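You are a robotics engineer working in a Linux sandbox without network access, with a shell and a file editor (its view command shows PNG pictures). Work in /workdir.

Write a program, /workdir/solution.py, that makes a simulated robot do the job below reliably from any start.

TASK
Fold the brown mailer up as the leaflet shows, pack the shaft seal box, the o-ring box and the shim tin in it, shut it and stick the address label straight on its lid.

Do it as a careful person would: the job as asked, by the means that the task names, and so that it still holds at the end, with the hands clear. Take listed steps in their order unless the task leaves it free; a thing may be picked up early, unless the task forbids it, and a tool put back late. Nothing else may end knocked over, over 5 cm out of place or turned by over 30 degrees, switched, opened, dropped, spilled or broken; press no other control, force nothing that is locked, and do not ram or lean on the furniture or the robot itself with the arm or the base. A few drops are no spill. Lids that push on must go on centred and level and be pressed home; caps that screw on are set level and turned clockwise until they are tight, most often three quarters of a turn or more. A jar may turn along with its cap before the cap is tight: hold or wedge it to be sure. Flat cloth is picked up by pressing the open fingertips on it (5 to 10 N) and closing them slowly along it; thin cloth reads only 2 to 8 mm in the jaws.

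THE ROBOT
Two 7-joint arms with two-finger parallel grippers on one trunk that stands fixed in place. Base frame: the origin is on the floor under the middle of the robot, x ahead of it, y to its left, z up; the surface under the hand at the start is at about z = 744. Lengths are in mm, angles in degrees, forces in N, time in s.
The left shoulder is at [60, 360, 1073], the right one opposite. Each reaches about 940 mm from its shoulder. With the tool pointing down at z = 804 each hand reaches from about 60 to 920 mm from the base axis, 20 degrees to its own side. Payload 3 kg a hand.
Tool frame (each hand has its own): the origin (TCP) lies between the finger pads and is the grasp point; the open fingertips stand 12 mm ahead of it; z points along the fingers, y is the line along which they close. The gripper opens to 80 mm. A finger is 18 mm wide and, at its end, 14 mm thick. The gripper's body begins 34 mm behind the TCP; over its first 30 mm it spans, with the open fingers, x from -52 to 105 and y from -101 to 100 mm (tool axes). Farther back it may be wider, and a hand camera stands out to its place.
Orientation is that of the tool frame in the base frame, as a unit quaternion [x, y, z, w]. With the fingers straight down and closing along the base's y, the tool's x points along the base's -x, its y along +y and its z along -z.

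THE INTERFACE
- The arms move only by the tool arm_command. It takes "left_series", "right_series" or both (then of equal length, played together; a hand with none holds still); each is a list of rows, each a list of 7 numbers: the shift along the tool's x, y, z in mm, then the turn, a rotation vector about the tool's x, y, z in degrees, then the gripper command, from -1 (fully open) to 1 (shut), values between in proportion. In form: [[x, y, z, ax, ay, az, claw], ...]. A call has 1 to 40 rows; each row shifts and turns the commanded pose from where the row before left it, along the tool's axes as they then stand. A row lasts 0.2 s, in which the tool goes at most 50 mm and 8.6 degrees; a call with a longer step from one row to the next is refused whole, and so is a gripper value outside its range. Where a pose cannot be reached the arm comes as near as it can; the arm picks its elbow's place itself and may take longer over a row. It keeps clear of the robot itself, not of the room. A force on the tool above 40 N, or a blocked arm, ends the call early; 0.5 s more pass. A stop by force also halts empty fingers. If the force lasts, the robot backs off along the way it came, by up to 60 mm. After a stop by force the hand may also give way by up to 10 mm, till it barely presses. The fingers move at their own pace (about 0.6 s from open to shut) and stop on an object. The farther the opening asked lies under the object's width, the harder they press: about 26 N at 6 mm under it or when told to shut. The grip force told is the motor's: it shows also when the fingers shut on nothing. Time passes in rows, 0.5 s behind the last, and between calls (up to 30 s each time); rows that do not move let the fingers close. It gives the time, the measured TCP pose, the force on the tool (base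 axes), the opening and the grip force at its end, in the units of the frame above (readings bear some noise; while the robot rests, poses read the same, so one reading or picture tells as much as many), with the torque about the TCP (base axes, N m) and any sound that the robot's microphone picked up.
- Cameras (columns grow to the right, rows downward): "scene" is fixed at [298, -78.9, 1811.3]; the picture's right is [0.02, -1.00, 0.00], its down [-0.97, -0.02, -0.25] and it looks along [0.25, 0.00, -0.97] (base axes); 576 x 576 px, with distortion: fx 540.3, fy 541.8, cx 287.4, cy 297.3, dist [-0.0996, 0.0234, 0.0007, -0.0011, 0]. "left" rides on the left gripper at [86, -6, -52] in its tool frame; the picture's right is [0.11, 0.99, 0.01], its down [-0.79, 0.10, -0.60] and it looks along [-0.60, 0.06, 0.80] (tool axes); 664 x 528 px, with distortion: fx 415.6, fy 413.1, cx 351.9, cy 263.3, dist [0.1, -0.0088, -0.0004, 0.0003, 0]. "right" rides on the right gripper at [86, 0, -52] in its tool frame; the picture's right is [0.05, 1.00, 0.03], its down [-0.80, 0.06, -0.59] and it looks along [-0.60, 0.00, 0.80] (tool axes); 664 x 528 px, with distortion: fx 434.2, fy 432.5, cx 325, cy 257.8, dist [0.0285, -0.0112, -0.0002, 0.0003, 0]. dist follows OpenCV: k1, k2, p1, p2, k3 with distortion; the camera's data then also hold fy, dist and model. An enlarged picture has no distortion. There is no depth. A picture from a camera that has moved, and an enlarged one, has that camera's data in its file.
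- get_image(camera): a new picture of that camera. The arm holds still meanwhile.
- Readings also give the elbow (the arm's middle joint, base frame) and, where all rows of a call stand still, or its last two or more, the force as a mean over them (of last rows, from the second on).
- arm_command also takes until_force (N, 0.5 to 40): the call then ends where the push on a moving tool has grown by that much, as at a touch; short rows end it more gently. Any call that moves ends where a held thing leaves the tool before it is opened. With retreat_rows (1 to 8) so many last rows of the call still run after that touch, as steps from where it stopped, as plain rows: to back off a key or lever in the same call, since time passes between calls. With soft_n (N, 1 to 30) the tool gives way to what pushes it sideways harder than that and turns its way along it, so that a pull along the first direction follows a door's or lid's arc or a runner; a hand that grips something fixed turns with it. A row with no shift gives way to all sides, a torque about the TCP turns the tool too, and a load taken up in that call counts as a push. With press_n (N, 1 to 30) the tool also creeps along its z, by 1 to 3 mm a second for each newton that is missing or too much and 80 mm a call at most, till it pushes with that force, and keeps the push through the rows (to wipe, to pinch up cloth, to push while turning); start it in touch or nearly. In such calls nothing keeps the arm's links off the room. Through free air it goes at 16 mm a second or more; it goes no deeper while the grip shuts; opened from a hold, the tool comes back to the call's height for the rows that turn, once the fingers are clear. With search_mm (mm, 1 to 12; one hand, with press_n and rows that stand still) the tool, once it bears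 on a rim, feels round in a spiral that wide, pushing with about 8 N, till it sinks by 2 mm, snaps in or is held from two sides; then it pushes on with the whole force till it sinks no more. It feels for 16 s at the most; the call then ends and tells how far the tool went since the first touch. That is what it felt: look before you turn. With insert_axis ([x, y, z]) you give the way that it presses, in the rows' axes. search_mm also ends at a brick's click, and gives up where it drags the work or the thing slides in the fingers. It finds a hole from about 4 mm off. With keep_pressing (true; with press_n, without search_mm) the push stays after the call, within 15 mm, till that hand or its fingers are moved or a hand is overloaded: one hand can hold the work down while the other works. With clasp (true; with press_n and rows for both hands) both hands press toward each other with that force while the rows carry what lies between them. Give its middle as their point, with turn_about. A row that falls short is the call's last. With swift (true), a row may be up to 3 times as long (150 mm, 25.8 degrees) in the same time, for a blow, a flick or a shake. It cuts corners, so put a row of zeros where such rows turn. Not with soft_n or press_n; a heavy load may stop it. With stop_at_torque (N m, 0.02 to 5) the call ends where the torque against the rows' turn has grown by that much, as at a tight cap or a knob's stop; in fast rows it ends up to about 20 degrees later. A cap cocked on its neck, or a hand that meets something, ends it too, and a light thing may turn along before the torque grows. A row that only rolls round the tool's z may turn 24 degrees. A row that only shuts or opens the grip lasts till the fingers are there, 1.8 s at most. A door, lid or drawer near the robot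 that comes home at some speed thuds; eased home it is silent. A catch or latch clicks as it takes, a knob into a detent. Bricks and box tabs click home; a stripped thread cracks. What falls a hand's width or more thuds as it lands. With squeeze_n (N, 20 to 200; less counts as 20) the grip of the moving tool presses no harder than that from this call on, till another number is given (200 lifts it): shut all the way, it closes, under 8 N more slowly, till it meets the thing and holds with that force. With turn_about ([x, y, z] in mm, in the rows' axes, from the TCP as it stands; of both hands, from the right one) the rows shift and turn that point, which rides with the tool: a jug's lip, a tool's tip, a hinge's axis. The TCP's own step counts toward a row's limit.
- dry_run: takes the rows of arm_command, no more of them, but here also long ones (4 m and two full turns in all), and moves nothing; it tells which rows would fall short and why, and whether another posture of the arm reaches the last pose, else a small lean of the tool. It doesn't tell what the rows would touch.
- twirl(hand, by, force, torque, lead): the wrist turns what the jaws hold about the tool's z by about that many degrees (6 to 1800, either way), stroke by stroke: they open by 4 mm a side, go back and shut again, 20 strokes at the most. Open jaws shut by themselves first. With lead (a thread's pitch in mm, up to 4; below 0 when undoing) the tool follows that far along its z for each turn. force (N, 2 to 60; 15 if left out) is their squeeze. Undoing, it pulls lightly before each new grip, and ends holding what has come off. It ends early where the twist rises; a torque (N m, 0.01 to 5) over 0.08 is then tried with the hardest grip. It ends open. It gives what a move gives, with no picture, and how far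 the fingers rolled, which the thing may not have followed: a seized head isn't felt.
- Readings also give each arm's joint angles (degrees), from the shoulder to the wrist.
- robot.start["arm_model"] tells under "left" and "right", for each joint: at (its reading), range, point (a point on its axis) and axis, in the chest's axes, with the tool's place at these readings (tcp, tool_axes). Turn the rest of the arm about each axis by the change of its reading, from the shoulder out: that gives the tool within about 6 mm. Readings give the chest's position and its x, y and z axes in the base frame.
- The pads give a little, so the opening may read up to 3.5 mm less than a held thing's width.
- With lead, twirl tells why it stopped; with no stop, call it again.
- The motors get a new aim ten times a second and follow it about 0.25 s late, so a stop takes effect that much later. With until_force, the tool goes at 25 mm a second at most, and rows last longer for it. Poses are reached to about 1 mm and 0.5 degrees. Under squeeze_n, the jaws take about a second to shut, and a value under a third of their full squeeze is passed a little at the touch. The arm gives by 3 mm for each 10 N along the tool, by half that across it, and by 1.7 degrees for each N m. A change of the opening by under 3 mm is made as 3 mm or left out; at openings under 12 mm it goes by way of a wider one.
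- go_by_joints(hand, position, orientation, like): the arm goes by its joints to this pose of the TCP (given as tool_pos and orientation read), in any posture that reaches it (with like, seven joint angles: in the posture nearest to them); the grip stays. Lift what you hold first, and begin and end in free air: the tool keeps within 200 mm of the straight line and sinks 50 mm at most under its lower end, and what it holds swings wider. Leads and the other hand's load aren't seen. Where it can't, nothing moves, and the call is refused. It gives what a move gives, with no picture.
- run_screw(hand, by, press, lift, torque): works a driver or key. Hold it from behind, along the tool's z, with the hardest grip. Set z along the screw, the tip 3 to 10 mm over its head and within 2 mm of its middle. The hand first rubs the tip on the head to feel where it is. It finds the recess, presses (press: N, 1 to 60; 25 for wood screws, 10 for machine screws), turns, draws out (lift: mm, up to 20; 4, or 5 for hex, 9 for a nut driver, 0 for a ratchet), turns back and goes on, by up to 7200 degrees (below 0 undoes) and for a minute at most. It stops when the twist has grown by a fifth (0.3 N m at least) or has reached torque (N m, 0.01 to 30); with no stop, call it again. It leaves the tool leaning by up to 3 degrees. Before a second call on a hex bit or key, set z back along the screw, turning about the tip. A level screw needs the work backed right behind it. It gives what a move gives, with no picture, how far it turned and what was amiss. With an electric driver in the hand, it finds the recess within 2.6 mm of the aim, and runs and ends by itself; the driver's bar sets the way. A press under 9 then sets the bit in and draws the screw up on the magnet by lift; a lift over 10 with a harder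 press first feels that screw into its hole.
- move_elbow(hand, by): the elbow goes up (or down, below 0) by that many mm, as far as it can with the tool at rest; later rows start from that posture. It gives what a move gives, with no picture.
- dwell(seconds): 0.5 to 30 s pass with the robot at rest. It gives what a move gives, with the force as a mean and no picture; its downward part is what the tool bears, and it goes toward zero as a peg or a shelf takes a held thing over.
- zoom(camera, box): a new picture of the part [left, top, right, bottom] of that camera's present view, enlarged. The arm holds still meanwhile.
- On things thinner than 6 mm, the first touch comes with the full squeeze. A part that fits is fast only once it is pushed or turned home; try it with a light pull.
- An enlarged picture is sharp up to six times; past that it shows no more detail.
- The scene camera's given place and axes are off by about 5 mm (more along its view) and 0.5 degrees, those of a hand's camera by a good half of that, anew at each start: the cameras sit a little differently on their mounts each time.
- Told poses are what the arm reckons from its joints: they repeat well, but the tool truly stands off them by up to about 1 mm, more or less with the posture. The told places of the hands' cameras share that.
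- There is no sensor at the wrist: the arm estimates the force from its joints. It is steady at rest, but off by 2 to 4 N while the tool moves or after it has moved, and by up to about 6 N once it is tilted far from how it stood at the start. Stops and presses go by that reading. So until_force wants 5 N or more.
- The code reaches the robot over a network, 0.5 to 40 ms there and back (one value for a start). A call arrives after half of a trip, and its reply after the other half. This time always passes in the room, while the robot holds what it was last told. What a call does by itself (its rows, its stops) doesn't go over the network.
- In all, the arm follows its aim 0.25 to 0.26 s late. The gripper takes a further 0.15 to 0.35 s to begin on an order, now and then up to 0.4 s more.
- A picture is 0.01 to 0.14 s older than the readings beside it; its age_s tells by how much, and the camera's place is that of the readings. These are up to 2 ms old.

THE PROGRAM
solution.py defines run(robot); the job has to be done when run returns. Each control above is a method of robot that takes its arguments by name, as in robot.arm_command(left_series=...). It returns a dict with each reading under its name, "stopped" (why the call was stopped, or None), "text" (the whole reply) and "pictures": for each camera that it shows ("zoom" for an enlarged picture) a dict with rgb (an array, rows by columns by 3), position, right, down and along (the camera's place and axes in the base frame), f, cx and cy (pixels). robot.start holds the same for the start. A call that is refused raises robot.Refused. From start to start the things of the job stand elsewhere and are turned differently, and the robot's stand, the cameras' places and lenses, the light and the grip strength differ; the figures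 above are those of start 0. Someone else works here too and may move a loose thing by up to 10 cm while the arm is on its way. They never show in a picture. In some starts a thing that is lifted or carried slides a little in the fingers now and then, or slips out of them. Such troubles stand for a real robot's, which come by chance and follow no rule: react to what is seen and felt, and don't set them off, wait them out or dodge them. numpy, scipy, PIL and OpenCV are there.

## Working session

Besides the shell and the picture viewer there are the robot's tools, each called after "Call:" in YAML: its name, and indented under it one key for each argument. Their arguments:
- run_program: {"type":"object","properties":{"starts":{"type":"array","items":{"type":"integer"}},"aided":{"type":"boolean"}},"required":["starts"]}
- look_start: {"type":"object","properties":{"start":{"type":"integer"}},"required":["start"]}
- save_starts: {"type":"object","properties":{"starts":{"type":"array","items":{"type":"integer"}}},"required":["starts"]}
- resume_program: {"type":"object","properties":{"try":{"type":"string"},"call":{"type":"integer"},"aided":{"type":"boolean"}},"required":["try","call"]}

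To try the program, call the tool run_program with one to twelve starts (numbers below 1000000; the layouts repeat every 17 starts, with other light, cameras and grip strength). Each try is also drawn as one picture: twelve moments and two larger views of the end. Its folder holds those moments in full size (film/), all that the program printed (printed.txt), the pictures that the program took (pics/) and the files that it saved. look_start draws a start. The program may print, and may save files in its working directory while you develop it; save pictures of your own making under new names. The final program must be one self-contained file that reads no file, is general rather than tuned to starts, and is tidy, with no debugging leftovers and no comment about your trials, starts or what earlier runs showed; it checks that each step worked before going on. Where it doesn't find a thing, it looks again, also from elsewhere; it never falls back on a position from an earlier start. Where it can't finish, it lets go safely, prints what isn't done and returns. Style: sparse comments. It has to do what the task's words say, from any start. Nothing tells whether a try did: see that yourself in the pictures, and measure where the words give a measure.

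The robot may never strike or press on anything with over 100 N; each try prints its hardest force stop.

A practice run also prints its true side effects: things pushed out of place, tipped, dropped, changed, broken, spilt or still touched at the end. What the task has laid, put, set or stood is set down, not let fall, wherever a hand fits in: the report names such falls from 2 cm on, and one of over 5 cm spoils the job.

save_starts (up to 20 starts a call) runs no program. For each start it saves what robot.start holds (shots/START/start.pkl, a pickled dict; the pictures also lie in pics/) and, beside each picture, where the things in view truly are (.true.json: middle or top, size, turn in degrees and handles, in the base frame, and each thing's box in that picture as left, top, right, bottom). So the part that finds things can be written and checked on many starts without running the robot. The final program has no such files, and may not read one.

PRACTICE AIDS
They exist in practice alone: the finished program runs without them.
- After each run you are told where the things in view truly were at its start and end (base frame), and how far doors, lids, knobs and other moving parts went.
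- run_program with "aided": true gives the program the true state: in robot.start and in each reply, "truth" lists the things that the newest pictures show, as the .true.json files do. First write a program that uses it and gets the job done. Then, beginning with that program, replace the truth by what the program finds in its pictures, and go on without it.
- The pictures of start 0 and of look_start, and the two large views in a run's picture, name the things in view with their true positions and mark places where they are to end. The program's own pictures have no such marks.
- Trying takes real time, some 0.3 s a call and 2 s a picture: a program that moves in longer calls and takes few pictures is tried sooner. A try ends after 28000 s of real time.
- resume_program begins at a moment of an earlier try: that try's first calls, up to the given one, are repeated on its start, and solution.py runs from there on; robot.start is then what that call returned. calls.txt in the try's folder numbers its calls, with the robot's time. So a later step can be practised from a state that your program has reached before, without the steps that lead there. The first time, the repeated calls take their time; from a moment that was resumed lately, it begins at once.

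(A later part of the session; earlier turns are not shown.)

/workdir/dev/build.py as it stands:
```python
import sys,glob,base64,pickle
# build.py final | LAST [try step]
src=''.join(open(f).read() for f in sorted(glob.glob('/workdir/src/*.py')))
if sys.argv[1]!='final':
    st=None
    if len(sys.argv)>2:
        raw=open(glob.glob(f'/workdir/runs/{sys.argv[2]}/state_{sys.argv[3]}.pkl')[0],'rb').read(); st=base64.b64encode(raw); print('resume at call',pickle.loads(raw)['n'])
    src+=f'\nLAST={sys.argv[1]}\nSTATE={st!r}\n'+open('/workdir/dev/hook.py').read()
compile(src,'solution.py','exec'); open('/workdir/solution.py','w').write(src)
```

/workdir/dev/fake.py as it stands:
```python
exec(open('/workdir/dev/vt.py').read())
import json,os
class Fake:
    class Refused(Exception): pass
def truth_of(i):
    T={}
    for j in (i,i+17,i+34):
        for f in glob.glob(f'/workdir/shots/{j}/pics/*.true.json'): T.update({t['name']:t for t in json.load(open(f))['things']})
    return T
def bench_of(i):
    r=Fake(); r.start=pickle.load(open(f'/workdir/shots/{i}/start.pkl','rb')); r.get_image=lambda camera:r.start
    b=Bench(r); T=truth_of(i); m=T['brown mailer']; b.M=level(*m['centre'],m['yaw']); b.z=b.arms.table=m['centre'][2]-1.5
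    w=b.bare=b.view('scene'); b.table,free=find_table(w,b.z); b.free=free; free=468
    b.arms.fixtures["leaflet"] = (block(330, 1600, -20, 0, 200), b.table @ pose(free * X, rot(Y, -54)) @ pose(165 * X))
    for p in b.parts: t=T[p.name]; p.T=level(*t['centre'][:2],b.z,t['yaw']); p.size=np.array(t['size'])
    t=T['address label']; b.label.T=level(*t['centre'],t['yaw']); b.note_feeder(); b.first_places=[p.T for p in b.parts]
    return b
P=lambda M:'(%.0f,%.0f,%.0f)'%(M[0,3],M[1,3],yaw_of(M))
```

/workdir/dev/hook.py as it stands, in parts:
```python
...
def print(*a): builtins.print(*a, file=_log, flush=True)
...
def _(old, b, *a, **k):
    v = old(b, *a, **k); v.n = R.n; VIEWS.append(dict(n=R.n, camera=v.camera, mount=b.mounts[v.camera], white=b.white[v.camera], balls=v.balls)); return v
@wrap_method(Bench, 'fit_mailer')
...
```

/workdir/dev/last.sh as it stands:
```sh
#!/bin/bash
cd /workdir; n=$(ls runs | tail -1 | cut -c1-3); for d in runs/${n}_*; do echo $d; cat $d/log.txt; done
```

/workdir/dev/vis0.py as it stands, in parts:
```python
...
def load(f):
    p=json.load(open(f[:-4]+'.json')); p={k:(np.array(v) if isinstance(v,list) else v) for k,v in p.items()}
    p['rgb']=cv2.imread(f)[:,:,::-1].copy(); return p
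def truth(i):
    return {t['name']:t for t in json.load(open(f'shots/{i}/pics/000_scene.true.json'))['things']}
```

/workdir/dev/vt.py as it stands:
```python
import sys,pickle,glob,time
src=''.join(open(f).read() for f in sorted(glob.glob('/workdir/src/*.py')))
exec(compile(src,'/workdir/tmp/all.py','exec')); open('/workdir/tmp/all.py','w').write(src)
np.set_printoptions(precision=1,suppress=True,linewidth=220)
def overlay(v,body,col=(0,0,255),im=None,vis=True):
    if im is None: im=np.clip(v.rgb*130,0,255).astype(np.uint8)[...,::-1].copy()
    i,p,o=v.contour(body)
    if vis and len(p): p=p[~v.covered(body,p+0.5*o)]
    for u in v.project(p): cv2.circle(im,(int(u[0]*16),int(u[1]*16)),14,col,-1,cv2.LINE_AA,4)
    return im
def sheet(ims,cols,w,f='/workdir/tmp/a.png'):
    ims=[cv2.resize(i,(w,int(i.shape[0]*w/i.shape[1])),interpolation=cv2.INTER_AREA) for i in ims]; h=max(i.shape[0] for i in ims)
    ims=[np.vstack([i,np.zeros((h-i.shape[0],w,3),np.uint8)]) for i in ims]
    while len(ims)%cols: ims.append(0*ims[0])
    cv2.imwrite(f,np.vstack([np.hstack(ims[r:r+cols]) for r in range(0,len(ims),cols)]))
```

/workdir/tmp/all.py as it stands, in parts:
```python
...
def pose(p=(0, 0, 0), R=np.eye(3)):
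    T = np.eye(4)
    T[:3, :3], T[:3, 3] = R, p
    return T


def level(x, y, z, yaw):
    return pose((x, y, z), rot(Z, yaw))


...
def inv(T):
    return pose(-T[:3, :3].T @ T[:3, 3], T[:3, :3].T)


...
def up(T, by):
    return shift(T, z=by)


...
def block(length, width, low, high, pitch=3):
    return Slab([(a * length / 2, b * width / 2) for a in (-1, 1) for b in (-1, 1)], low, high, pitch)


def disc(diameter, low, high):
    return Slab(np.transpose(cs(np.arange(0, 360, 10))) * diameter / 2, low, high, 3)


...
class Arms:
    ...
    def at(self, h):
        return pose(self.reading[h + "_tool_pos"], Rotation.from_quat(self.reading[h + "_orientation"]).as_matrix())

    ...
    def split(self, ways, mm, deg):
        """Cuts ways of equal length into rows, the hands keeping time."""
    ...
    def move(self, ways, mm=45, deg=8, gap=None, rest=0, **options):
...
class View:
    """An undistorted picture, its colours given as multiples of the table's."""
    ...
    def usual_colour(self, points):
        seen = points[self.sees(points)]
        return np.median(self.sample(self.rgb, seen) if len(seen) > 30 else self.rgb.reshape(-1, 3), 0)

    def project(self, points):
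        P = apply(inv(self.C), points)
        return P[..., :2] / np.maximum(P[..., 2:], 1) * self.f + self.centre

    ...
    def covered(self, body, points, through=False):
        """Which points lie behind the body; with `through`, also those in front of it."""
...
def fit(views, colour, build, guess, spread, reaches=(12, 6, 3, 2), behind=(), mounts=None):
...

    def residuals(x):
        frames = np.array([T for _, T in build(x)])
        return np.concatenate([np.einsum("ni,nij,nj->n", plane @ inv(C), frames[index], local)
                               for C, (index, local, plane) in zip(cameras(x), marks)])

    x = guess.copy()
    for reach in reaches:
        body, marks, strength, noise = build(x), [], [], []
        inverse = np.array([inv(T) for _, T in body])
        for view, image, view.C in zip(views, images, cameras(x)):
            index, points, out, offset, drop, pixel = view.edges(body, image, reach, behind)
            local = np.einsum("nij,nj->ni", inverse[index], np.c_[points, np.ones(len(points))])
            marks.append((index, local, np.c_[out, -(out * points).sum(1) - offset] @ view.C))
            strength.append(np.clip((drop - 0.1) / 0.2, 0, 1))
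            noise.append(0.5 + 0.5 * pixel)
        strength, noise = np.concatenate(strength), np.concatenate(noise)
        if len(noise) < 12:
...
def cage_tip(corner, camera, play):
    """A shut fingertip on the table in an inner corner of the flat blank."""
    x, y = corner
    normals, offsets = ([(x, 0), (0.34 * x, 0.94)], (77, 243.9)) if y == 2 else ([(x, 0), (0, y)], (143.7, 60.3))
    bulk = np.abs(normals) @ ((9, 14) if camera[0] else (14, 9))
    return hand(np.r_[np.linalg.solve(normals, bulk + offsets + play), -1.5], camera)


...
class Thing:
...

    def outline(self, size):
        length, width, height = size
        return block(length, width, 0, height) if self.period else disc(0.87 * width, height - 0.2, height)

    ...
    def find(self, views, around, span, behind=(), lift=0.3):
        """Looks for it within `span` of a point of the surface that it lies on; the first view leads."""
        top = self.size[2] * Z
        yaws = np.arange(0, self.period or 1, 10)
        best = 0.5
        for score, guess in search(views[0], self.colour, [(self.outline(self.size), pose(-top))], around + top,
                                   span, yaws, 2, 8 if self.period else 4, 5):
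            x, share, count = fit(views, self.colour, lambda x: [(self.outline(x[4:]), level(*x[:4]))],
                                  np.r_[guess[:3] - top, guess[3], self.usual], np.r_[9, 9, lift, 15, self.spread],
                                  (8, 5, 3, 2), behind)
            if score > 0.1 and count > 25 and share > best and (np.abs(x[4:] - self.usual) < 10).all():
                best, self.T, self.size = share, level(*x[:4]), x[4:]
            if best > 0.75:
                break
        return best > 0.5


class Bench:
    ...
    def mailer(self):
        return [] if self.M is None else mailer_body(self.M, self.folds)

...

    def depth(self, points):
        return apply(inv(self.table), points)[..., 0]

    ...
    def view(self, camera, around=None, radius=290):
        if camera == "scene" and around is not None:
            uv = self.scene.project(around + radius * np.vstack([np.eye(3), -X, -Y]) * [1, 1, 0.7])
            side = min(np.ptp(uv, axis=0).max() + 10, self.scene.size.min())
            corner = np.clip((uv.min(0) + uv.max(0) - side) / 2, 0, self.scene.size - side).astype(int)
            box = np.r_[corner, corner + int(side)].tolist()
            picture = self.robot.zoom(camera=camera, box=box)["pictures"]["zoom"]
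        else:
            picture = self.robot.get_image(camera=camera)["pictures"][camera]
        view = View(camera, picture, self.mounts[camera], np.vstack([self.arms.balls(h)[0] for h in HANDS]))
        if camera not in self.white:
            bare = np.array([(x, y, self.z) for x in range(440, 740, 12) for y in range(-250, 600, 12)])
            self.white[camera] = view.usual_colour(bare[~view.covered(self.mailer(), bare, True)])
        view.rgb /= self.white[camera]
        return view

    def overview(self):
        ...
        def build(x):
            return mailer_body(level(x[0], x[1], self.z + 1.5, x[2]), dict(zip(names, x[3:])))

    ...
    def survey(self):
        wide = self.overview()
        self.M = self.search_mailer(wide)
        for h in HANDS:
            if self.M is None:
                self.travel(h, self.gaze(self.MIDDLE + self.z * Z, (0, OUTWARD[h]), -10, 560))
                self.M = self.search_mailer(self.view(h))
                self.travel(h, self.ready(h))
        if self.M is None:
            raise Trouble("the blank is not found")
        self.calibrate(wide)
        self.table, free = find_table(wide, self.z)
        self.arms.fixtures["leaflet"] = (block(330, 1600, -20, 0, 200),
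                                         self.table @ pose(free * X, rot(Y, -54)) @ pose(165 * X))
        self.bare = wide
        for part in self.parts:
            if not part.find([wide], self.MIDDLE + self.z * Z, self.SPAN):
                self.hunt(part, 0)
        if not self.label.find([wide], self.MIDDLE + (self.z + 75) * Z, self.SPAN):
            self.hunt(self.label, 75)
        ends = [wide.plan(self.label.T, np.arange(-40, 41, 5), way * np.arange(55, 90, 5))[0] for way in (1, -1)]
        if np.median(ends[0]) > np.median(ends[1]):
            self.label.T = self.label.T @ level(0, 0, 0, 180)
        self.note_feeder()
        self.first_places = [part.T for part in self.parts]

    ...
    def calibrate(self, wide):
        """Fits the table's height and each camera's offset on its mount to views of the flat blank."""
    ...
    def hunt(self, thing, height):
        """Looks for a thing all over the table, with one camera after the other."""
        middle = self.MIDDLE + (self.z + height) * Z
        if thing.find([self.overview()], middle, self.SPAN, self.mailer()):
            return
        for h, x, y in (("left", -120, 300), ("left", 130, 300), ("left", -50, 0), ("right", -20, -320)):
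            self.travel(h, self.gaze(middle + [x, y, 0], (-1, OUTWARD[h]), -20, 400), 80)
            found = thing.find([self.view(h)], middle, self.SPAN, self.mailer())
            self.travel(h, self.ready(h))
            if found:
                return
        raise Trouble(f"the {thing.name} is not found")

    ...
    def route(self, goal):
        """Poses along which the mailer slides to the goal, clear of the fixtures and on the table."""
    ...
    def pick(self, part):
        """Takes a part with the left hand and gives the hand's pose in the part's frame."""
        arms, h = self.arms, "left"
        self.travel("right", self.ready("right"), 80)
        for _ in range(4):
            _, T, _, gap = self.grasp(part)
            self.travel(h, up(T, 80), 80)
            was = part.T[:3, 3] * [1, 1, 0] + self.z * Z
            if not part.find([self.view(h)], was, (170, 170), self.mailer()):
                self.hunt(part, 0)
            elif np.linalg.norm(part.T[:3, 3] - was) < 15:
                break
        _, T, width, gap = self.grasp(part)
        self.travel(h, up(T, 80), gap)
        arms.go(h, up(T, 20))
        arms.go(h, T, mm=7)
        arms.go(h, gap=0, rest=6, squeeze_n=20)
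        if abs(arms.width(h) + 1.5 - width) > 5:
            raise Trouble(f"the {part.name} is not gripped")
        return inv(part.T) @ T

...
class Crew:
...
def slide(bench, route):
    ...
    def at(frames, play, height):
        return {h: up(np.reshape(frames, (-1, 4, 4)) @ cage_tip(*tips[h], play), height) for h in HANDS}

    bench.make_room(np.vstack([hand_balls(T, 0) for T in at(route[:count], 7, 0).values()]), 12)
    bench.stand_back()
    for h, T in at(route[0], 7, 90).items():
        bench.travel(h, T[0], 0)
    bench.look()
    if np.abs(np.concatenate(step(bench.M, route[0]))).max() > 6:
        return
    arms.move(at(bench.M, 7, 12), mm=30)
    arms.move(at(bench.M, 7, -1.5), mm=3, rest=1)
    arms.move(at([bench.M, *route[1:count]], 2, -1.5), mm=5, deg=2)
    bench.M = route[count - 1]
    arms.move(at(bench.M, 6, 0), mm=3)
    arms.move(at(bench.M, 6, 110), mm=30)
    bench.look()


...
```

View /workdir/start0/pics/000_scene.png

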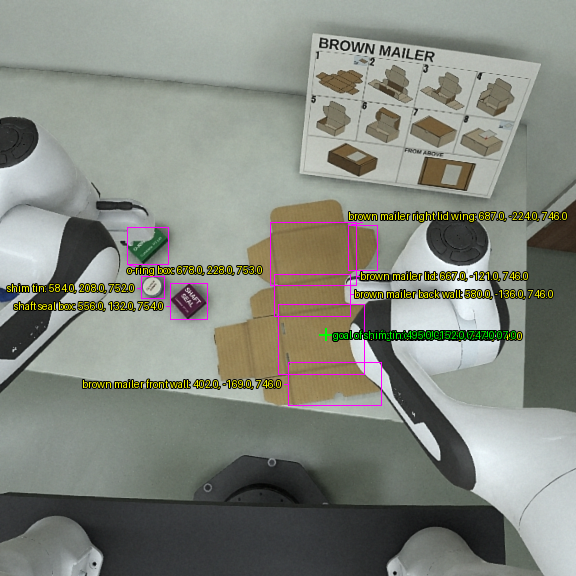

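```bash
cd /workdir && cat dev/f1.py; grep -n -i "cage\|slide\|drag" dev/e*.py dev/lib*.py | head -30
```

```text
def arc(f,a,b,step=8):
    return [f(x) for x in np.linspace(a,b,1+max(1,int(np.ceil(abs(b-a)/step))))[1:]]
def side(M,s):
    return lambda T: M@np.diag([s,1,1,1.])@T@np.diag([1,s,1,1.])
def crease_back(A,s=1):
    w,h=('right','left')[::s]
    M=true_frame(A.r); S=side(M,s)
    H=S(hand((5,-45,1.5),(-1,0),(-18,0),(9,0,12)))
    n=unit((0.34,0.94,0)); dz=0
    def back(a,d,p=3,m=0):
        q=np.array([0,59,0])+rot([1,0,0],a)@(np.array([100,223.3-59,0])+d*n)
        return S(hand(q+[0,0,dz],(n[1],-n[0]),p*n[:2],(0,-40,12-m)))
    A.move(**{h:up(H,20),w:up(back(0,7),30)},gap=80)
    A.go(h,up(H,4)); A.go(h,up(H,-7),mm=5)
    dz=feel(A,w,up(back(0,7),-1))-1+0.4
    g=lambda a:back(a,np.interp(a,[0,8,18,34],[-2,-4,-4,-6]))
    A.go(w,[back(0,7),back(0,-2)]+arc(g,0,14,2),mm=4); tell(A,'lift',M)
    for a in (19,24,29,34):
        A.go(w,arc(g,a-5,a,2),mm=6); tell(A,'lift',M)
    A.go(w,arc(lambda a:back(a,np.interp(a,[14,34],[2,-6])),34,14,4)+[back(14,10)],mm=10); tell(A,'rest',M)
    A.go(w,[back(3.6,8,10,8),back(3.6,-1.5,10,8)],mm=5); tell(A,'in',M)
    f=lambda a:back(a,np.interp(a,[3.6,12,25,40],[-1.5,-3.5,-2,0]),np.interp(a,[3.6,20,70],[10,14,5]),8)
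    A.go(w,arc(f,3.6,20,3),mm=8); tell(A,'20',M)
    A.go(w,arc(f,20,70,5),rest=3); tell(A,'top',M)
    A.go(w,arc(f,70,30,5)+[back(26,15),up(back(26,15),60)]); tell(A,'off',M)
    A.go(h,up(H,25))
def front_wall(A):
    M=true_frame(A.r)
    H=lambda p:hand((-5,98,1.5),(-1,0),(-18,p),(9,54,12))
    def scoop(y,z,p,X=55):
        return M@hand((X,y,z),(1,0),(0,-p),(0,40,12))
    def sc(a):
        r=np.interp(a,[20,45],[56,49])
        return scoop(-59-r*np.cos(np.radians(a)),r*np.sin(np.radians(a)),np.interp(a,[40,80],[28,10]))
    A.move(left=up(M@H(8),45),right=[M@hand((190,20,150),(1,0)),scoop(-135,70,28)])
    A.go('left',up(M@H(8),-4),mm=7,rest=1); tell(A,'press',M)
    A.go('right',[scoop(-135,9,28),scoop(-115,9,28)],mm=15)
    A.go('right',sc(20),mm=5)
    A.go('left',up(M@H(-0.5),-7),deg=1.5,rest=1); tell(A,'flat',M)
    A.go('right',arc(sc,20,72),rest=1); tell(A,'up',M)
    M=true_frame(A.r)
    def grip(a, r=48, X=55, out=0):
        a=np.radians(a); d=np.array([0,-np.cos(a),np.sin(a)])
        return M@pose(np.array([X,-59,0])+r*d, axes(-d,(1,0,0))@rot([0,1,0],-out))
    A.go('right',grip(68,out=10)@pose([0,-38.5,0])); tell(A,'along',M)
    for g in (60,40,20,0):
        A.go('right',grip(68,out=10)@pose([0,-max(0,g/2-1.5),0]),gap=g)
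    A.go('right',A.aim['right'],rest=2); tell(A,'pinch',M); Q(A)
    A.go('left',[up(M@H(0),100),M@hand((-230,0,150),(-1,0))]); tell(A,'free',M)
    A.go('right',arc(lambda a:grip(a,out=np.interp(a,[68,90],[10,0])),68,128), rest=2); tell(A,'over',M); Q(A)
    A.r=A.robot.dwell(seconds=6)
    A.go('right',arc(grip,128,76)); tell(A,'back',M)
    A.go('right',grip(76),gap=40,rest=3); A.go('right',grip(76,120)); tell(A,'done',M)
def flat(A):
    M=true_frame(A.r); M[2,3]=A.z0; return M
def back_wall(A):
    M=flat(A)
    H=hand((-15,-10,1.5),(0,-1),(0,0))
    def back(a,d=None):
        yaw=np.interp(a,[20,80],[20,0]); n=rot([0,0,1],-yaw)@[0,1,0]; o=np.array([n[1],-n[0],0])
        d=-np.interp(a,[20,60],[4.5,13]) if d is None else d
        q=np.array([0,59,0])+rot([1,0,0],a)@(np.array([106,221-59+d,-1.5]))
        return M@hand(q,o[:2],np.interp(a,[20,90],[12,0])*n[:2]+np.interp(a,[20,80],[4,15])*o[:2],(0,-40,12))
    A.move(left=up(M@H,110),right=[M@hand((160,0,170),(1,0)),up(back(25,25),50)],gap=80)
    A.go('left',up(M@H,15)); A.go('left',up(M@H,-7),mm=5); tell(A,'press',M)
    M=flat(A)
    A.go('right',back(1.8,8)); A.go('right',back(1.8),mm=5); tell(A,'under',M)
    a0=1.8
    for a in (30,60,95):
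        A.go('right',arc(back,a0,a,6),rest=1); tell(A,'a%d'%a,M); a0=a
    Q(A)
    A.go('right',arc(back,95,42,6)+[back(42,12),up(back(42,12),60)]); tell(A,'off',M)
def back_over(A):
    M=flat(A)
    H=hand((-190,0,1.5),(-1,0))
    def at(a,r,off=0): return np.array([0,59,0])+rot([1,0,0],a)@np.array([45,r,-off])
    def push(a,r=218): return M@hand(at(a,r),(1,0),(10,np.interp(a,[90,148],[0,32])),(0,-40,12))
    def root(a,r=56,off=1.5,p=25): return M@hand(at(a,r,off),(1,0),(5,p),(0,14,12))
    A.go('left',[up(A.aim['left'],110),up(M@H,100),up(M@H,15)]); A.go('left',up(M@H,-7),mm=5); tell(A,'press',M)
    A.go('right',[up(push(34,240),80),push(34,240),push(31,232),push(32)]); tell(A,'under',M)
    A.go('right',arc(push,32,148,5),rest=1); tell(A,'a140',M)
    A.go('right',root(143,140,p=32),mm=15); A.go('right',A.aim['right'],gap=0); tell(A,'shut',M)
    A.go('right',[root(133,64,3,30),root(133)],mm=15,rest=1); tell(A,'root',M)
    a0=133
    for a in (140,145,150,155):
        A.go('right',arc(root,a0,a,4),rest=1); tell(A,'a%d'%a,M); a0=a
    A.r=A.robot.dwell(seconds=8); tell(A,'held',M)
    A.go('right',arc(root,a0,133,5)+[root(133,64,3,30),root(130,140,p=32),root(125,215,p=32)],mm=15); tell(A,'out',M)
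    A.go('right',arc(lambda a:root(a,215,p=np.interp(a,[80,125],[10,32])),125,80)); tell(A,'off',M)
    A.go('right',[up(A.aim['right'],60)]); A.go('left',up(M@H,100)); tell(A,'off',M)
dev/e10.py:7:    A.go('left',G@inv(M)@A.aim['left'],mm=12,deg=4); tell(A,'drag',M)
```

```bash
cd /workdir && cat runs/067_start14/pics/041_left.json | head -c 900; echo; sed -n '38,46p;124,128p' runs/067_start14/calls.txt | cut -c1-300; python3 -c "
import pickle
d=pickle.load(open('runs/067_start14/looks.pkl','rb')); print([(v['n'],v['camera']) for v in d['views']][:22])"; cat tmp/t2.py
```

```text
{"position": [405.4, 396.8, 1137.7], "right": [0.7456, 0.6652, 0.0393], "down": [0.6456, -0.7357, 0.2049], "along": [0.1652, -0.1274, -0.9781], "f": 427.3, "cx": 332.4, "cy": 261.9, "fy": 426.6, "dist": [0.0867, -0.0207, -0.0007, 0.0029, 0], "model": "radial", "age_s": 0.069}
38 65.8 s arm_command
39 65.8 s get_image
40 68.4 s arm_command
41 71.9 s arm_command
42 74.3 s arm_command
43 74.4 s get_image
44 78.1 s arm_command
45 80.6 s arm_command
46 83.7 s arm_command
124 220.6 s arm_command
125 222.4 s arm_command
126 223.4 s arm_command
127 224.9 s arm_command
128 227.2 s arm_command
[(4, 'scene'), (9, 'scene'), (10, 'left'), (11, 'right'), (13, 'left'), (15, 'left'), (17, 'left'), (20, 'right'), (22, 'right'), (24, 'right'), (30, 'scene'), (33, 'left'), (36, 'left'), (39, 'left'), (43, 'left'), (47, 'scene'), (50, 'left'), (54, 'left'), (57, 'left'), (60, 'left'), (64, 'scene'), (67, 'left')]
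exec(open('/workdir/dev/vt.py').read())
CAMS=('scene','left','right'); ims=[]
KINDS={'shaft seal box':(purpleness,(51,51,18)),'o-ring box':(greenness,(69,45,17)),'shim tin':(tinness,(41,41,17)),'address label':(paleness,(60,85,75))}
def shape(n,x):
    a,b,h=x
    return disc(a,h-.2,h) if n=='shim tin' else block(a,b,h-.2 if n=='address label' else 0,h)
for i in (0,2,3,4,5,6,7,8):
    o=pickle.load(open(f'runs/066_start{i}/out.pkl','rb')); m=o['truth']['brown mailer']; t=np.r_[m['centre'],m['yaw']]
    table=np.array([(x,y,t[2]) for x in range(380,800,15) for y in range(-300,500,15)])
    V=[View(c,p,np.zeros(6),np.zeros((0,4)),table) for k,(c,p,r) in enumerate(o['pics'])]
    t0=time.time()
    (sc,g),=search(V[0],brownness,mailer_body(pose(),{}),np.array([570,50,744.]),(520,700),np.arange(-180,180,5),5,20)
    x,q,n=fit(V[:2]+V[4:],brownness,lambda x:mailer_body(level(*x[:4]),{}),np.r_[g,np.zeros(18)],np.r_[20,20,20,10,[5,5,8,.5,.5,.5],[3,3,3,.3,.3,.3]*2],(20,10,4,2,2),mounts=lambda x:dict(zip(CAMS,x[4:].reshape(3,6))))
    print(i,'%.2f'%sc,g-t,x[:4]-t,'touch',np.array([o['touchleft'],o['touchright']])-1.5-x[2],'%.2f'%q,x[6::6],'%.1fs'%(time.time()-t0))
    mt=dict(zip(CAMS,x[4:].reshape(3,6))); z=x[2]-1.5
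    V=[View(c,p,mt[c],np.zeros((0,4)),table) for k,(c,p,r) in enumerate(o['pics'])]
    T,d=find_table(V[0],z); print('   table',T[:2,3],yaw_of(T),d)
    im=overlay(V[0],[(Slab([(0,-300),(d,-300),(d,600),(0,600)],-.1,0,40),T)]); 
    for nme,(col,size) in KINDS.items():
        tr=o['truth'][nme]; s=''
        for sc,g in search(V[0],col,[(shape(nme,size),pose(-size[2]*Z))],np.array([600,50,z+size[2]]),(400,650),{'shim tin':[0],'shaft seal box':np.arange(0,90,15)}.get(nme,np.arange(0,180,10)),2,4 if nme=='shim tin' else 8,2):
            y,q,n=fit(V[1:],col,lambda x:[(shape(nme,x[3:]),level(x[0],x[1],z,x[2]))],np.r_[g[[0,1,3]],size],[9,9,15,4,4,1],(8,4,2))
            s+=' | %.2f %s q%.2f n%d'%(sc,np.r_[y[:2]-tr['centre'][:2],wrap(y[2]-tr['yaw'],90)],q,n)
        print('   ',nme,s)
    ims.append(im)
sheet(ims,4,400)
```

```bash
cd /workdir && cat >> dev/vt.py <<'EOF'
import json
def run_views(run):
    d=pickle.load(open(f'/workdir/runs/{run}/looks.pkl','rb'))
    fs=sorted((f for f in glob.glob(f'/workdir/runs/{run}/pics/*.png') if '/000_' not in f), key=lambda f:int(f.split('/')[-1].split('_')[0]))
    fs=fs[len(fs)-len(d['views']):]
    class L(dict):
        def __missing__(s,n):
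            for v,f in zip(d['views'],fs):
                if v['n']==n:
                    p=json.load(open(f[:-3]+'json')); p['rgb']=cv2.imread(f)[...,::-1]
                    w=View(v['camera'],p,v['mount'],v['balls']); w.rgb/=v['white']; w.file=f; w.n=n; w.truth=v.get('truth'); return w
    return L(),d
def state(run,i): return pickle.load(open(f'/workdir/runs/{run}/state_{i}.pkl','rb'))
EOF
cat > tmp/t5.py <<'EOF'
exec(open('/workdir/dev/fake.py').read())
V,d=run_views('067_start14'); T=truth_of(14); S=state('067_start14',1); ims=[]
for n,name,col in ((43,'o-ring box',greenness),(4,'o-ring box',greenness),(33,'shaft seal box',purpleness),(4,'shim tin',tinness)):
    v=V[n]; t=T[name]; print(t)
    body=[(block(*t['size'][:2],0,t['size'][2]),level(*t['centre'][:2],S['z'],t['yaw']))]
    u=v.project(np.array(t['centre'])).astype(int); r=int(60*v.f[0]/np.linalg.norm(v.C[:3,3]-t['centre']))
    for im in (np.clip(v.rgb*130,0,255).astype(np.uint8)[...,::-1].copy(), cv2.cvtColor(np.clip(col(v.rgb)*255,0,255).astype(np.uint8),cv2.COLOR_GRAY2BGR)):
        ims.append(cv2.resize(im[max(0,u[1]-r):u[1]+r,max(0,u[0]-r):u[0]+r],(250,250),interpolation=cv2.INTER_NEAREST))
sheet(ims,4,250)
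EOF
OMP_NUM_THREADS=1 python3 tmp/t5.py
```

```text
{'name': 'o-ring box', 'centre': [796.0, 110.0, 752.0], 'size': [65.0, 42.0, 16.0], 'yaw': 170.0, 'tilt': 0, 'foot_top_z': [744.0, 761.0], 'box': [232, 407, 282, 470]}
{'name': 'o-ring box', 'centre': [796.0, 110.0, 752.0], 'size': [65.0, 42.0, 16.0], 'yaw': 170.0, 'tilt': 0, 'foot_top_z': [744.0, 761.0], 'box': [232, 407, 282, 470]}
{'name': 'shaft seal box', 'centre': [648.0, 323.0, 754.0], 'size': [49.0, 49.0, 19.0], 'yaw': 12.0, 'tilt': 0, 'foot_top_z': [744.0, 764.0], 'box': [464, 249, 542, 328]}
{'name': 'shim tin', 'centre': [636.0, 228.0, 753.0], 'size': [45.0, 45.0, 17.0], 'yaw': 161.0, 'tilt': 0, 'foot_top_z': [744.0, 761.0], 'box': [351, 258, 412, 316]}
```

View /workdir/tmp/a.png

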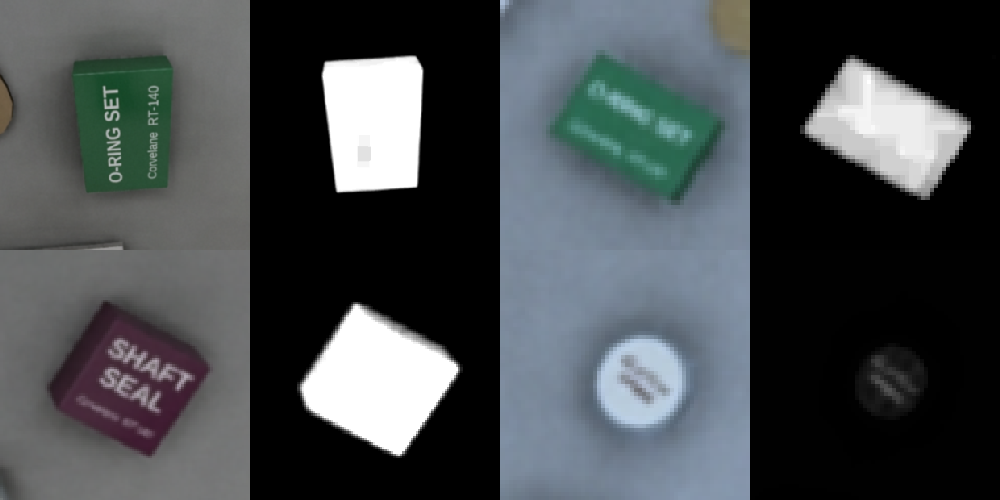

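```bash
cd /workdir && cat > dev/ed.py <<'EOF'
import glob
def rep(old,new,count=1):
    hits=[(f,open(f).read()) for f in sorted(glob.glob('/workdir/src/*.py'))+['/workdir/dev/hook.py']]
    hits=[(f,s) for f,s in hits if old in s]
    n=sum(s.count(old) for f,s in hits)
    assert n==count, (n,old)
    for f,s in hits: open(f,'w').write(s.replace(old,new))
def between(a,b,new):
    hits=[(f,open(f).read()) for f in sorted(glob.glob('/workdir/src/*.py'))]
    hits=[(f,s) for f,s in hits if a in s]; assert len(hits)==1 and hits[0][1].count(a)==1,a
    f,s=hits[0]; i=s.index(a); j=s.index(b,i+1) if b else len(s); open(f,'w').write(s[:i]+new+s[j:])
EOF
cat > tmp/e.py <<'EOF'
exec(open('/workdir/dev/ed.py').read())
rep('''    def residuals(x):
        frames = np.array([T for _, T in build(x)])
''','''    def scaled(body):
        return np.array([T * np.r_[slab.corners.max(0) - slab.corners.min(0), 1] for slab, T in body])

    def residuals(x):
        frames = scaled(build(x))
''')
rep("inverse = np.array([inv(T) for _, T in body])","inverse = np.linalg.inv(scaled(body))")
rep('''        return block(length, width, 0, height) if self.period else disc(0.87 * width, height - 0.2, height)''',
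'''        if self.period:
            return [(block(length, width, 0, height), T)]
        return [(disc(0.87 * width, -0.2, 0), up(T, height))]''')
rep("def outline(self, size):","def outline(self, size, T):")
rep("[(self.outline(self.size), pose(-top))]","self.outline(self.size, pose(-top))")
rep("lambda x: [(self.outline(x[4:]), level(*x[:4]))]","lambda x: self.outline(x[4:], level(*x[:4]))")
rep('''        if camera not in self.white:
            bare = np.array([(x, y, self.z) for x in range(440, 740, 12) for y in range(-250, 600, 12)])
            self.white[camera] = view.usual_colour(bare[~view.covered(self.mailer(), bare, True)])
        view.rgb /= self.white[camera]
        return view
''','''        if camera in self.white:
            view.rgb /= self.white[camera]
        else:
            self.balance(view)
        return view

    def balance(self, view):
        bare = np.array([(x, y, self.z) for x in range(440, 740, 12) for y in range(-250, 600, 12)])
        colour = view.usual_colour(bare[~view.covered(self.mailer(), bare, True)])
        self.white[view.camera] = self.white.get(view.camera, 1) * colour
        view.rgb /= colour
''')
rep('''        self.calibrate(wide)
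''','''        self.balance(wide)
        self.calibrate(wide)
''')
rep('''            if not part.find([wide], self.MIDDLE + self.z * Z, self.SPAN):''','''            if not part.find([wide], self.MIDDLE + self.z * Z, self.SPAN, self.screens()):''')
rep('''self.MIDDLE + (self.z + 75) * Z, self.SPAN):''','''self.MIDDLE + (self.z + 75) * Z, self.SPAN, self.screens()):''')
rep("middle, self.SPAN, self.mailer())","middle, self.SPAN, self.screens())",2)
rep("was, (170, 170), self.mailer())","was, (170, 170), self.screens())")
rep('''    def depth(self, points):''','''    def screens(self):
        return self.mailer() + [self.arms.fixtures["leaflet"]]

    def depth(self, points):''')
rep("bulk + offsets + play), -1.5], camera)","bulk + offsets + play), -1.5], camera)")
rep('''    arms.move(at(bench.M, 7, -1.5), mm=3, rest=1)
    arms.move(at([bench.M, *route[1:count]], 2, -1.5), mm=5, deg=2)
    bench.M = route[count - 1]
    arms.move(at(bench.M, 6, 0), mm=3)''','''    arms.move(at(bench.M, 7, 1.2), mm=3, rest=1)
    arms.move(at([bench.M, *route[1:count]], 2, 1.2), mm=5, deg=2)
    bench.M = route[count - 1]
    arms.move(at(bench.M, 6, 2), mm=3)''')
rep("balls=v.balls)); return v","balls=v.balls, truth={k:t for k,t in R.truth.items() if not k.startswith('brown mailer ')})); return v")
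EOF
python3 tmp/e.py && python3 dev/build.py 2
```

```text
(no output)
```

Call:
run_program:
  starts: [14,3]
  aided: true

```text
start 14: the program ran to its end; ended at 290 s after 183 calls; force stops 0; side effects: none; picture: runs/068_start14/film.png
truly, at the start (base frame, mm): brown mailer middle [509.0, -57.0, 746.0], turned -81.0 degrees; shaft seal box middle [648.0, 323.0, 754.0], turned 12.0 degrees; brown mailer inside top [512.0, -56.0, 747.0], turned -81.0 degrees; o-ring box middle [796.0, 110.0, 752.0], turned 170.0 degrees; shim tin middle [636.0, 228.0, 753.0], turned 161.0 degrees; address label middle [618.0, -300.0, 819.0], turned -106.0 degrees; label feeder middle [656.0, -311.0, 782.0], turned -106.0 degrees; brown mailer right inner wall middle [539.0, -249.0, 746.0], turned to 0.0 degrees (shut 90.0, open 0.0); brown mailer right wall top middle [533.0, -215.0, 746.0], turned to 0.0 degrees (shut 90.0, open 0.0); brown mailer right outer wall middle [528.0, -180.0, 746.0], turned to -0.0 degrees (shut 90.0, open 0.0); brown mailer right back ear middle [615.0, -158.0, 746.0], turned to 0.0 degrees (shut 90.0, open 0.0); brown mailer right front ear middle [439.0, -186.0, 746.0], turned to -0.0 degrees (shut 90.0, open 0.0); brown mailer right lid wing middle [703.0, -133.0, 746.0], turned to 0.0 degrees (shut 90.0, open 0.0); brown mailer back wall middle [598.0, -43.0, 746.0], turned to -0.0 degrees (shut 90.0, open 0.0); brown mailer left inner wall middle [478.0, 135.0, 746.0], turned to 0.0 degrees (shut 90.0, open 0.0); brown mailer front wall middle [419.0, -71.0, 746.0], turned to 0.0 degrees (shut 90.0, open 0.0)
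truly, at the end (base frame, mm): brown mailer middle [500.0, 72.0, 746.0], turned -90.0 degrees; shaft seal box middle [648.0, 323.0, 754.0], turned 12.0 degrees; brown mailer inside top [504.0, 72.0, 747.0], turned -90.0 degrees; o-ring box middle [780.0, 420.0, 752.0], turned 170.0 degrees; shim tin middle [659.0, 440.0, 753.0], turned 161.0 degrees; address label middle [618.0, -300.0, 819.0], turned -106.0 degrees; brown mailer right inner wall middle [499.0, -122.0, 746.0], turned to -0.1 degrees (shut 90.0, open 0.0); label feeder middle [656.0, -311.0, 782.0], turned -106.0 degrees; brown mailer left inner wall middle [501.0, 266.0, 746.0], turned to 0.0 degrees (shut 90.0, open 0.0); brown mailer left front ear middle [433.0, 188.0, 775.0], turned to 0.2 degrees (shut 90.0, open 0.0); brown mailer right wall top middle [499.0, -88.0, 746.0], turned to -0.1 degrees (shut 90.0, open 0.0); brown mailer right front ear middle [432.0, -44.0, 775.0], turned to 0.1 degrees (shut 90.0, open 0.0); brown mailer left wall top middle [500.0, 232.0, 746.0], turned to 0.1 degrees (shut 90.0, open 0.0); brown mailer right outer wall middle [499.0, -53.0, 746.0], turned to 0.2 degrees (shut 90.0, open 0.0); brown mailer left outer wall middle [500.0, 197.0, 746.0], turned to 0.3 degrees (shut 90.0, open 0.0); brown mailer right back ear middle [588.0, -45.0, 746.0], turned to 0.4 degrees (shut 90.0, open 0.0)
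truly, parts that move: brown mailer right inner wall turns from 90 (shut) to 0 (open) degrees: 0 at the start, -0.1 to 0 on the way, -0.1 at the end; brown mailer right wall top turns from 90 (shut) to 0 (open) degrees: 0 at the start, -0.1 to 0 on the way, -0.1 at the end; brown mailer right outer wall turns from 90 (shut) to 0 (open) degrees: -0 at the start, -0 to 0.4 on the way, 0.2 at the end; brown mailer right back ear turns from 90 (shut) to 0 (open) degrees: 0 at the start, 0 to 0.4 on the way, 0.4 at the end; brown mailer right front ear turns from 90 (shut) to 0 (open) degrees: -0 at the start, -0 to 0.1 on the way, 0.1 at the end; brown mailer right lid wing turns from 90 (shut) to 0 (open) degrees: 0 at the start, 0 to 0.4 on the way, 0.4 at the end; brown mailer back wall turns from 90 (shut) to 0 (open) degrees: -0 at the start, -0 to 0.2 on the way, -0 at the end; brown mailer left inner wall turns from 90 (shut) to 0 (open) degrees: 0 at the start, 0 to 0 on the way, 0 at the end

start 3: the program ran to its end; ended at 316 s after 223 calls; force stops 0; side effects: none; picture: runs/068_start3/film.png
truly, at the start (base frame, mm): brown mailer middle [557.0, -10.0, 749.0], turned 43.0 degrees; shaft seal box middle [350.0, 300.0, 757.0], turned 125.0 degrees; brown mailer inside top [555.0, -7.0, 751.0], turned 43.0 degrees; o-ring box middle [479.0, 342.0, 757.0], turned 1.0 degrees; shim tin middle [562.0, 287.0, 757.0], turned 91.0 degrees; brown mailer left outer wall middle [466.0, -95.0, 749.0], turned to -0.0 degrees (shut 90.0, open 0.0); brown mailer left wall top middle [440.0, -119.0, 749.0], turned to 0.0 degrees (shut 90.0, open 0.0); brown mailer left back ear middle [412.0, -23.0, 749.0], turned to 0.0 degrees (shut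 90.0, open 0.0); brown mailer left inner wall middle [415.0, -142.0, 749.0], turned to 0.0 degrees (shut 90.0, open 0.0); brown mailer left front ear middle [533.0, -154.0, 749.0], turned to -0.0 degrees (shut 90.0, open 0.0); brown mailer back wall middle [496.0, 57.0, 749.0], turned to -0.0 degrees (shut 90.0, open 0.0); brown mailer front wall middle [619.0, -76.0, 749.0], turned to 0.0 degrees (shut 90.0, open 0.0); brown mailer left lid wing middle [358.0, 51.0, 749.0], turned to 0.0 degrees (shut 90.0, open 0.0); brown mailer lid middle [436.0, 122.0, 749.0], turned to -0.0 degrees (shut 90.0, open 0.0); brown mailer tuck flap middle [378.0, 184.0, 749.0], turned to -0.0 degrees (shut 90.0, open 0.0); brown mailer right lid wing middle [513.0, 194.0, 749.0], turned to 0.0 degrees (shut 90.0, open 0.0)
truly, at the end (base frame, mm): brown mailer middle [426.0, -31.0, 749.0], turned -22.0 degrees; shaft seal box middle [660.0, 462.0, 757.0], turned 125.0 degrees; brown mailer inside top [428.0, -27.0, 751.0], turned -22.0 degrees; o-ring box middle [420.0, 520.0, 757.0], turned 1.0 degrees; shim tin middle [559.0, 500.0, 757.0], turned 90.0 degrees; address label middle [513.0, -346.0, 823.0], turned -117.0 degrees; label feeder middle [549.0, -364.0, 785.0], turned -117.0 degrees; brown mailer left lid wing middle [394.0, 176.0, 749.0], turned to 0.0 degrees (shut 90.0, open 0.0); brown mailer tuck flap middle [523.0, 216.0, 749.0], turned to -0.0 degrees (shut 90.0, open 0.0); brown mailer front wall middle [393.0, -115.0, 749.0], turned to 0.0 degrees (shut 90.0, open 0.0); brown mailer right front ear middle [501.0, -156.0, 749.0], turned to 0.1 degrees (shut 90.0, open 0.0); brown mailer lid middle [492.0, 136.0, 749.0], turned to 0.0 degrees (shut 90.0, open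 0.0); brown mailer left back ear middle [351.0, 95.0, 749.0], turned to 0.2 degrees (shut 90.0, open 0.0); brown mailer left front ear middle [285.0, -71.0, 749.0], turned to 0.0 degrees (shut 90.0, open 0.0); brown mailer back wall middle [459.0, 54.0, 749.0], turned to -0.0 degrees (shut 90.0, open 0.0); brown mailer right outer wall middle [542.0, -77.0, 749.0], turned to 0.0 degrees (shut 90.0, open 0.0)
truly, parts that move: brown mailer left outer wall turns from 90 (shut) to 0 (open) degrees: -0 at the start, -0 to 0.2 on the way, -0 at the end; brown mailer left wall top turns from 90 (shut) to 0 (open) degrees: 0 at the start, 0 to 0 on the way, 0 at the end; brown mailer left back ear turns from 90 (shut) to 0 (open) degrees: 0 at the start, 0 to 0.2 on the way, 0.2 at the end; brown mailer left inner wall turns from 90 (shut) to 0 (open) degrees: 0 at the start, 0 to 0 on the way, 0 at the end; brown mailer left front ear turns from 90 (shut) to 0 (open) degrees: -0 at the start, -0 to -0 on the way, 0 at the end; brown mailer back wall turns from 90 (shut) to 0 (open) degrees: -0 at the start, -0 to -0 on the way, -0 at the end; brown mailer front wall turns from 90 (shut) to 0 (open) degrees: 0 at the start, 0 to 0 on the way, 0 at the end; brown mailer left lid wing turns from 90 (shut) to 0 (open) degrees: 0 at the start, 0 to 0 on the way, 0 at the end
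```

```bash
cd /workdir && dev/last.sh | cut -c1-220
```

```text
runs/068_start14
[0] #0 t0 find the things
  #26 find shim tin True err (-0,-2,-0,-0) size (2,-1,-0)
[1] #26 t40 raise the front wall
  #26 route (509,-57,-81) -> (484,-46,-91)
  #30 find o-ring box True err (1,0,1,0) size (-2,-1,1)
  #34 aside o-ring box (797,110,170) -> (780,420,170)
  #52 look 0.92 moved(0,6,1)
  #84 look 0.69,0.96,0.97,0.96,0.97 F75
[2] #88 t139 raise the back wall
  #88 route (490,-48,-91) -> (500,70,-90)
Trying to raise the back wall: the shim tin is not gripped
  #109 aside shim tin (673,177,0) -> (660,440,0)
  #143 look 0.97 B-0
Trying to raise the back wall: the back wall did not come up
  #151 route (500,71,-90) -> (500,71,-90)
  #178 look 0.97 B-0
Trying to raise the back wall: the back wall did not come up
Not done: raise the back wall; fold and lock the right side; fold and lock the left side; crease the tuck flap; crease the left wing; crease the right wing; pack the o-ring box; pack the shaft seal box; pack the shim tin
end #183 t290 cpu 19 real 421
runs/068_start3
[0] #0 t0 find the things
  #27 find o-ring box True err (2,-2,-1,0) size (-2,-1,-1)
  #27 find shaft seal box True err (2,-1,-0,-1) size (-1,0,-0)
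  #27 find shim tin True err (0,-2,-1,0) size (-4,-2,-1)
[1] #27 t43 raise the front wall
  #27 route (557,-11,43) -> (374,37,-106)
  #30 find shim tin True err (1,-1,-1,-0) size (-4,-1,-1)
  #34 aside shim tin (563,286,-0) -> (560,500,-0)
  #35 STOP stopped in row 4 (left hand): the held thing left the tool; the commanded pose is now the measured one
Trying to raise the front wall: the shim tin slipped out
  #45 find shim tin True err (1,-1,-1,0) size (-4,-1,-1)
  #49 aside shim tin (564,288,-0) -> (560,500,-0)
  #60 aside o-ring box (480,341,1) -> (420,520,1)
  #71 aside shaft seal box (350,299,34) -> (660,460,34)
  #126 look 0.92 moved(-0,4,0)
  #143 look 0.92 moved(-0,4,1)
  #160 look 0.91 moved(-0,4,0)
  #177 look 0.91 moved(-0,4,0)
Trying to raise the front wall: the blank does not come to the table's edge
  #186 route (426,-30,-22) -> (372,18,-106)
  #200 look 0.90 moved(-0,5,1)
  #217 look 0.89 moved(-1,5,1)
Trying to raise the front wall: there is no way to slide the blank
Not done: raise the front wall; raise the back wall; fold and lock the right side; fold and lock the left side; crease the tuck flap; crease the left wing; crease the right wing; pack the o-ring box; pack the shaft seal 
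end #223 t316 cpu 19 real 347
```

```bash
cd /workdir && cat > dev/mv.sh <<'EOF'
#!/bin/bash
awk -v a=$2 -v b=$3 '{n=substr($1,2)+0; if(n>=a&&n<=b)print}' /workdir/runs/$1/moves.txt | sed 's/-0\b/0/g' | cut -c1-200
EOF
chmod +x dev/mv.sh; dev/mv.sh 068_start14 63 82; dev/mv.sh 068_start14 114 140; dev/mv.sh 068_start3 31 36
```

```text
#66  l(-55,-104,97) f(-1,-2,-1) g80 j30 R(6,26,15) f(-1,-2,0) g80 j42 M(0,0,0)/0 t0 
#67  l(-55,-104,97) f(-1,-2,-1) g80 j30 R(6,28,4) f(3,-5,20) g80 j42 M(0,0,0)/0 t0 
#68  L(-55,-85,7) f(-1,-2,-2) g80 j40 r(6,28,4) f(3,-5,20) g80 j42 M(0,0,0)/0 t0 
#69  L(-55,-76,36) f(-1,-5,-5) g80 j38 r(6,29,4) f(2,-2,18) g80 j42 M(0,1,0)/0 t0 F24
#70  L(-54,-35,56) f(1,-5,1) g80 j42 r(7,30,4) f(3,1,19) g80 j42 M(0,3,0)/-1 t0 F71
#71  L(-52,-37,50) f(0,-5,0) g80 j43 r(7,30,4) f(2,1,19) g80 j42 M(0,3,0)/-1 t0 F65
#72  L(-53,-46,45) f(0,-4,-1) g60 j42 r(7,30,4) f(2,1,19) g80 j42 M(0,3,0)/-1 t0 
#73  L(-52,-56,41) f(0,-4,-3) g41 j42 r(7,30,4) f(2,1,19) g80 j42 M(0,3,0)/-1 t0 
#74  L(-52,-65,38) f(-1,-4,-2) g20 j41 r(7,30,4) f(2,1,19) g80 j42 M(0,3,0)/-1 t0 
#75  L(-52,-72,35) f(0,0,0) g3 j40 r(7,29,4) f(2,0,19) g80 j42 M(0,2,0)/0 t0 
#76  l(-53,-72,35) f(-2,-2,2) g3 j40 R(230,1,150) f(-1,0,0) g80 j25 M(-2,2,0)/0 t0 F67
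#77  L(-55,-36,30) f(-3,2,4) g3 j44 r(230,1,150) f(-2,0,0) g80 j25 M(0,0,0)/0 t0 F128
#78  L(-55,-36,30) f(-3,2,4) g3 j44 r(230,1,150) f(-2,1,0) g80 j25 M(0,0,0)/0 t0 
#79  L(-54,-67,38) f(-2,0,8) g3 j38 r(230,1,150) f(-2,-1,0) g80 j25 M(1,0,4)/-1 t2 F76 beL2 sL2
#80  L(-54,-67,38) f(0,-1,1) g44 j38 r(230,1,150) f(-1,-1,1) g80 j25 M(1,0,0)/-1 t0 F74 sL1
#81  L(-61,-83,103) f(0,-1,0) g44 j29 r(230,1,150) f(-1,0,1) g80 j25 M(1,0,0)/-1 t0 
#82  L(-284,-16,311) f(-1,-1,0) g80 j28 r(230,1,150) f(-1,0,0) g80 j25 M(1,0,0)/-1 t0 
#114  L(-284,-20,310) f(0,-1,1) g80 j28 r(285,-13,311) f(-1,-1,-1) g80 j28 M(0,0,0)/0 t0 
#115 go_by_joints L(-284,-20,310) f(-2,-1,2) g80 j27 r(285,-13,311) f(-1,-1,1) g80 j28 M(0,0,0)/0 t0 
#116  l(-284,-20,310) f(0,0,-1) g80 j27 R(80,-85,100) f(1,0,0) g44 j23 M(0,0,0)/0 t0 
#117 go_by_joints l(-284,-20,310) f(-2,-1,1) g80 j27 R(80,-86,100) f(-1,-1,0) g44 j10 M(0,0,0)/0 t0 
#121  l(-284,-20,311) f(0,-1,0) g80 j27 R(56,-69,36) f(-2,-2,-1) g44 j8 M(0,0,0)/0 t0 
#122  l(-284,-20,310) f(0,0,0) g80 j27 R(56,-69,36) f(-2,-2,-2) g3 j8 M(0,1,0)/0 t0 
#123  l(-284,-20,310) f(-1,0,1) g80 j27 R(-61,-60,36) f(-2,-1,0) g3 j16 M(-118,9,0)/1 t0 
#124  L(-285,-17,311) f(1,-1,1) g80 j30 r(56,-69,36) f(-1,0,0) g3 j16 M(0,1,0)/0 t0 
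#128  L(-95,202,142) f(-1,1,3) g80 j47 r(56,-70,36) f(0,-2,0) g3 j16 M(0,0,0)/0 t0 
#129 go_by_joints L(-95,203,141) f(-1,0,2) g80 j43 r(56,-70,36) f(0,-1,-1) g3 j16 M(0,0,0)/0 t0 
#130  l(-95,202,141) f(-2,0,1) g80 j42 R(56,-77,34) f(1,-1,0) g3 j0 M(0,-1,0)/0 t0 F62
#131  L(-95,181,29) f(-2,2,2) g80 j38 r(56,-77,33) f(0,0,-1) g3 j0 M(0,-1,0)/0 t0 
#132  l(-95,181,30) f(-2,2,3) g80 j38 R(55,-70,37) f(-2,0,0) g3 j17 M(-1,-1,0)/0 t0 F75
#133  l(-95,181,30) f(-2,2,3) g80 j38 R(55,-70,37) f(-2,0,0) g50 j17 M(-1,-1,0)/0 t0 
#134  l(-95,181,30) f(-2,2,2) g80 j38 R(76,-84,92) f(-1,-1,0) g50 j22 M(-1,-1,0)/0 t0 
#135  l(-95,181,30) f(-2,2,1) g80 j38 R(14,0,118) f(1,-1,0) g80 j63 M(-1,-1,0)/0 t0 
#136  l(-95,181,30) f(-2,1,1) g80 j38 R(15,-10,10) f(1,0,1) g80 j60 M(-1,-1,0)/0 t0 
#137  l(-95,181,30) f(-2,1,1) g80 j38 R(14,-10,2) f(5,-5,24) g79 j59 M(-2,-1,0)/0 t0 
#138  L(-106,7,147) f(-1,-1,0) g80 j31 r(14,-10,2) f(4,-5,24) g79 j59 M(-2,-1,0)/0 t0 
#139  L(-98,156,190) f(-2,0,-1) g80 j69 r(14,-10,2) f(4,-5,23) g79 j59 M(-2,-1,0)/0 t0 
#140  l(-97,156,190) f(-2,0,0) g80 j69 R(15,-1,107) f(0,0,-1) g80 j62 M(-1,-1,0)/0 t0 
#31  L(205,214,88) f(1,1,-1) g66 j38 r(-235,-131,310) f(-1,0,0) g80 j27 M(1,0,0)/0 t0 
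#32  L(205,214,28) f(0,1,1) g66 j40 r(-235,-131,310) f(-1,-1,0) g80 j27 M(1,0,0)/0 t0 
#33  L(205,215,8) f(-1,1,1) g66 j41 r(-235,-131,310) f(-1,0,0) g80 j27 M(1,0,0)/0 t0 
#34  L(205,215,8) f(-1,1,0) g50 j41 r(-235,-131,310) f(-1,0,0) g80 j27 M(1,0,0)/0 t0 
#35  L(227,239,38) f(0,1,-1) g37 j39 r(-235,-131,310) f(-1,-1,0) g80 j27 M(1,0,0)/0 t0 
#36  L(348,374,17) f(0,1,1) g0 j42 r(-235,-131,310) f(-1,-1,0) g80 j27 M(1,0,0)/0 t0 
```

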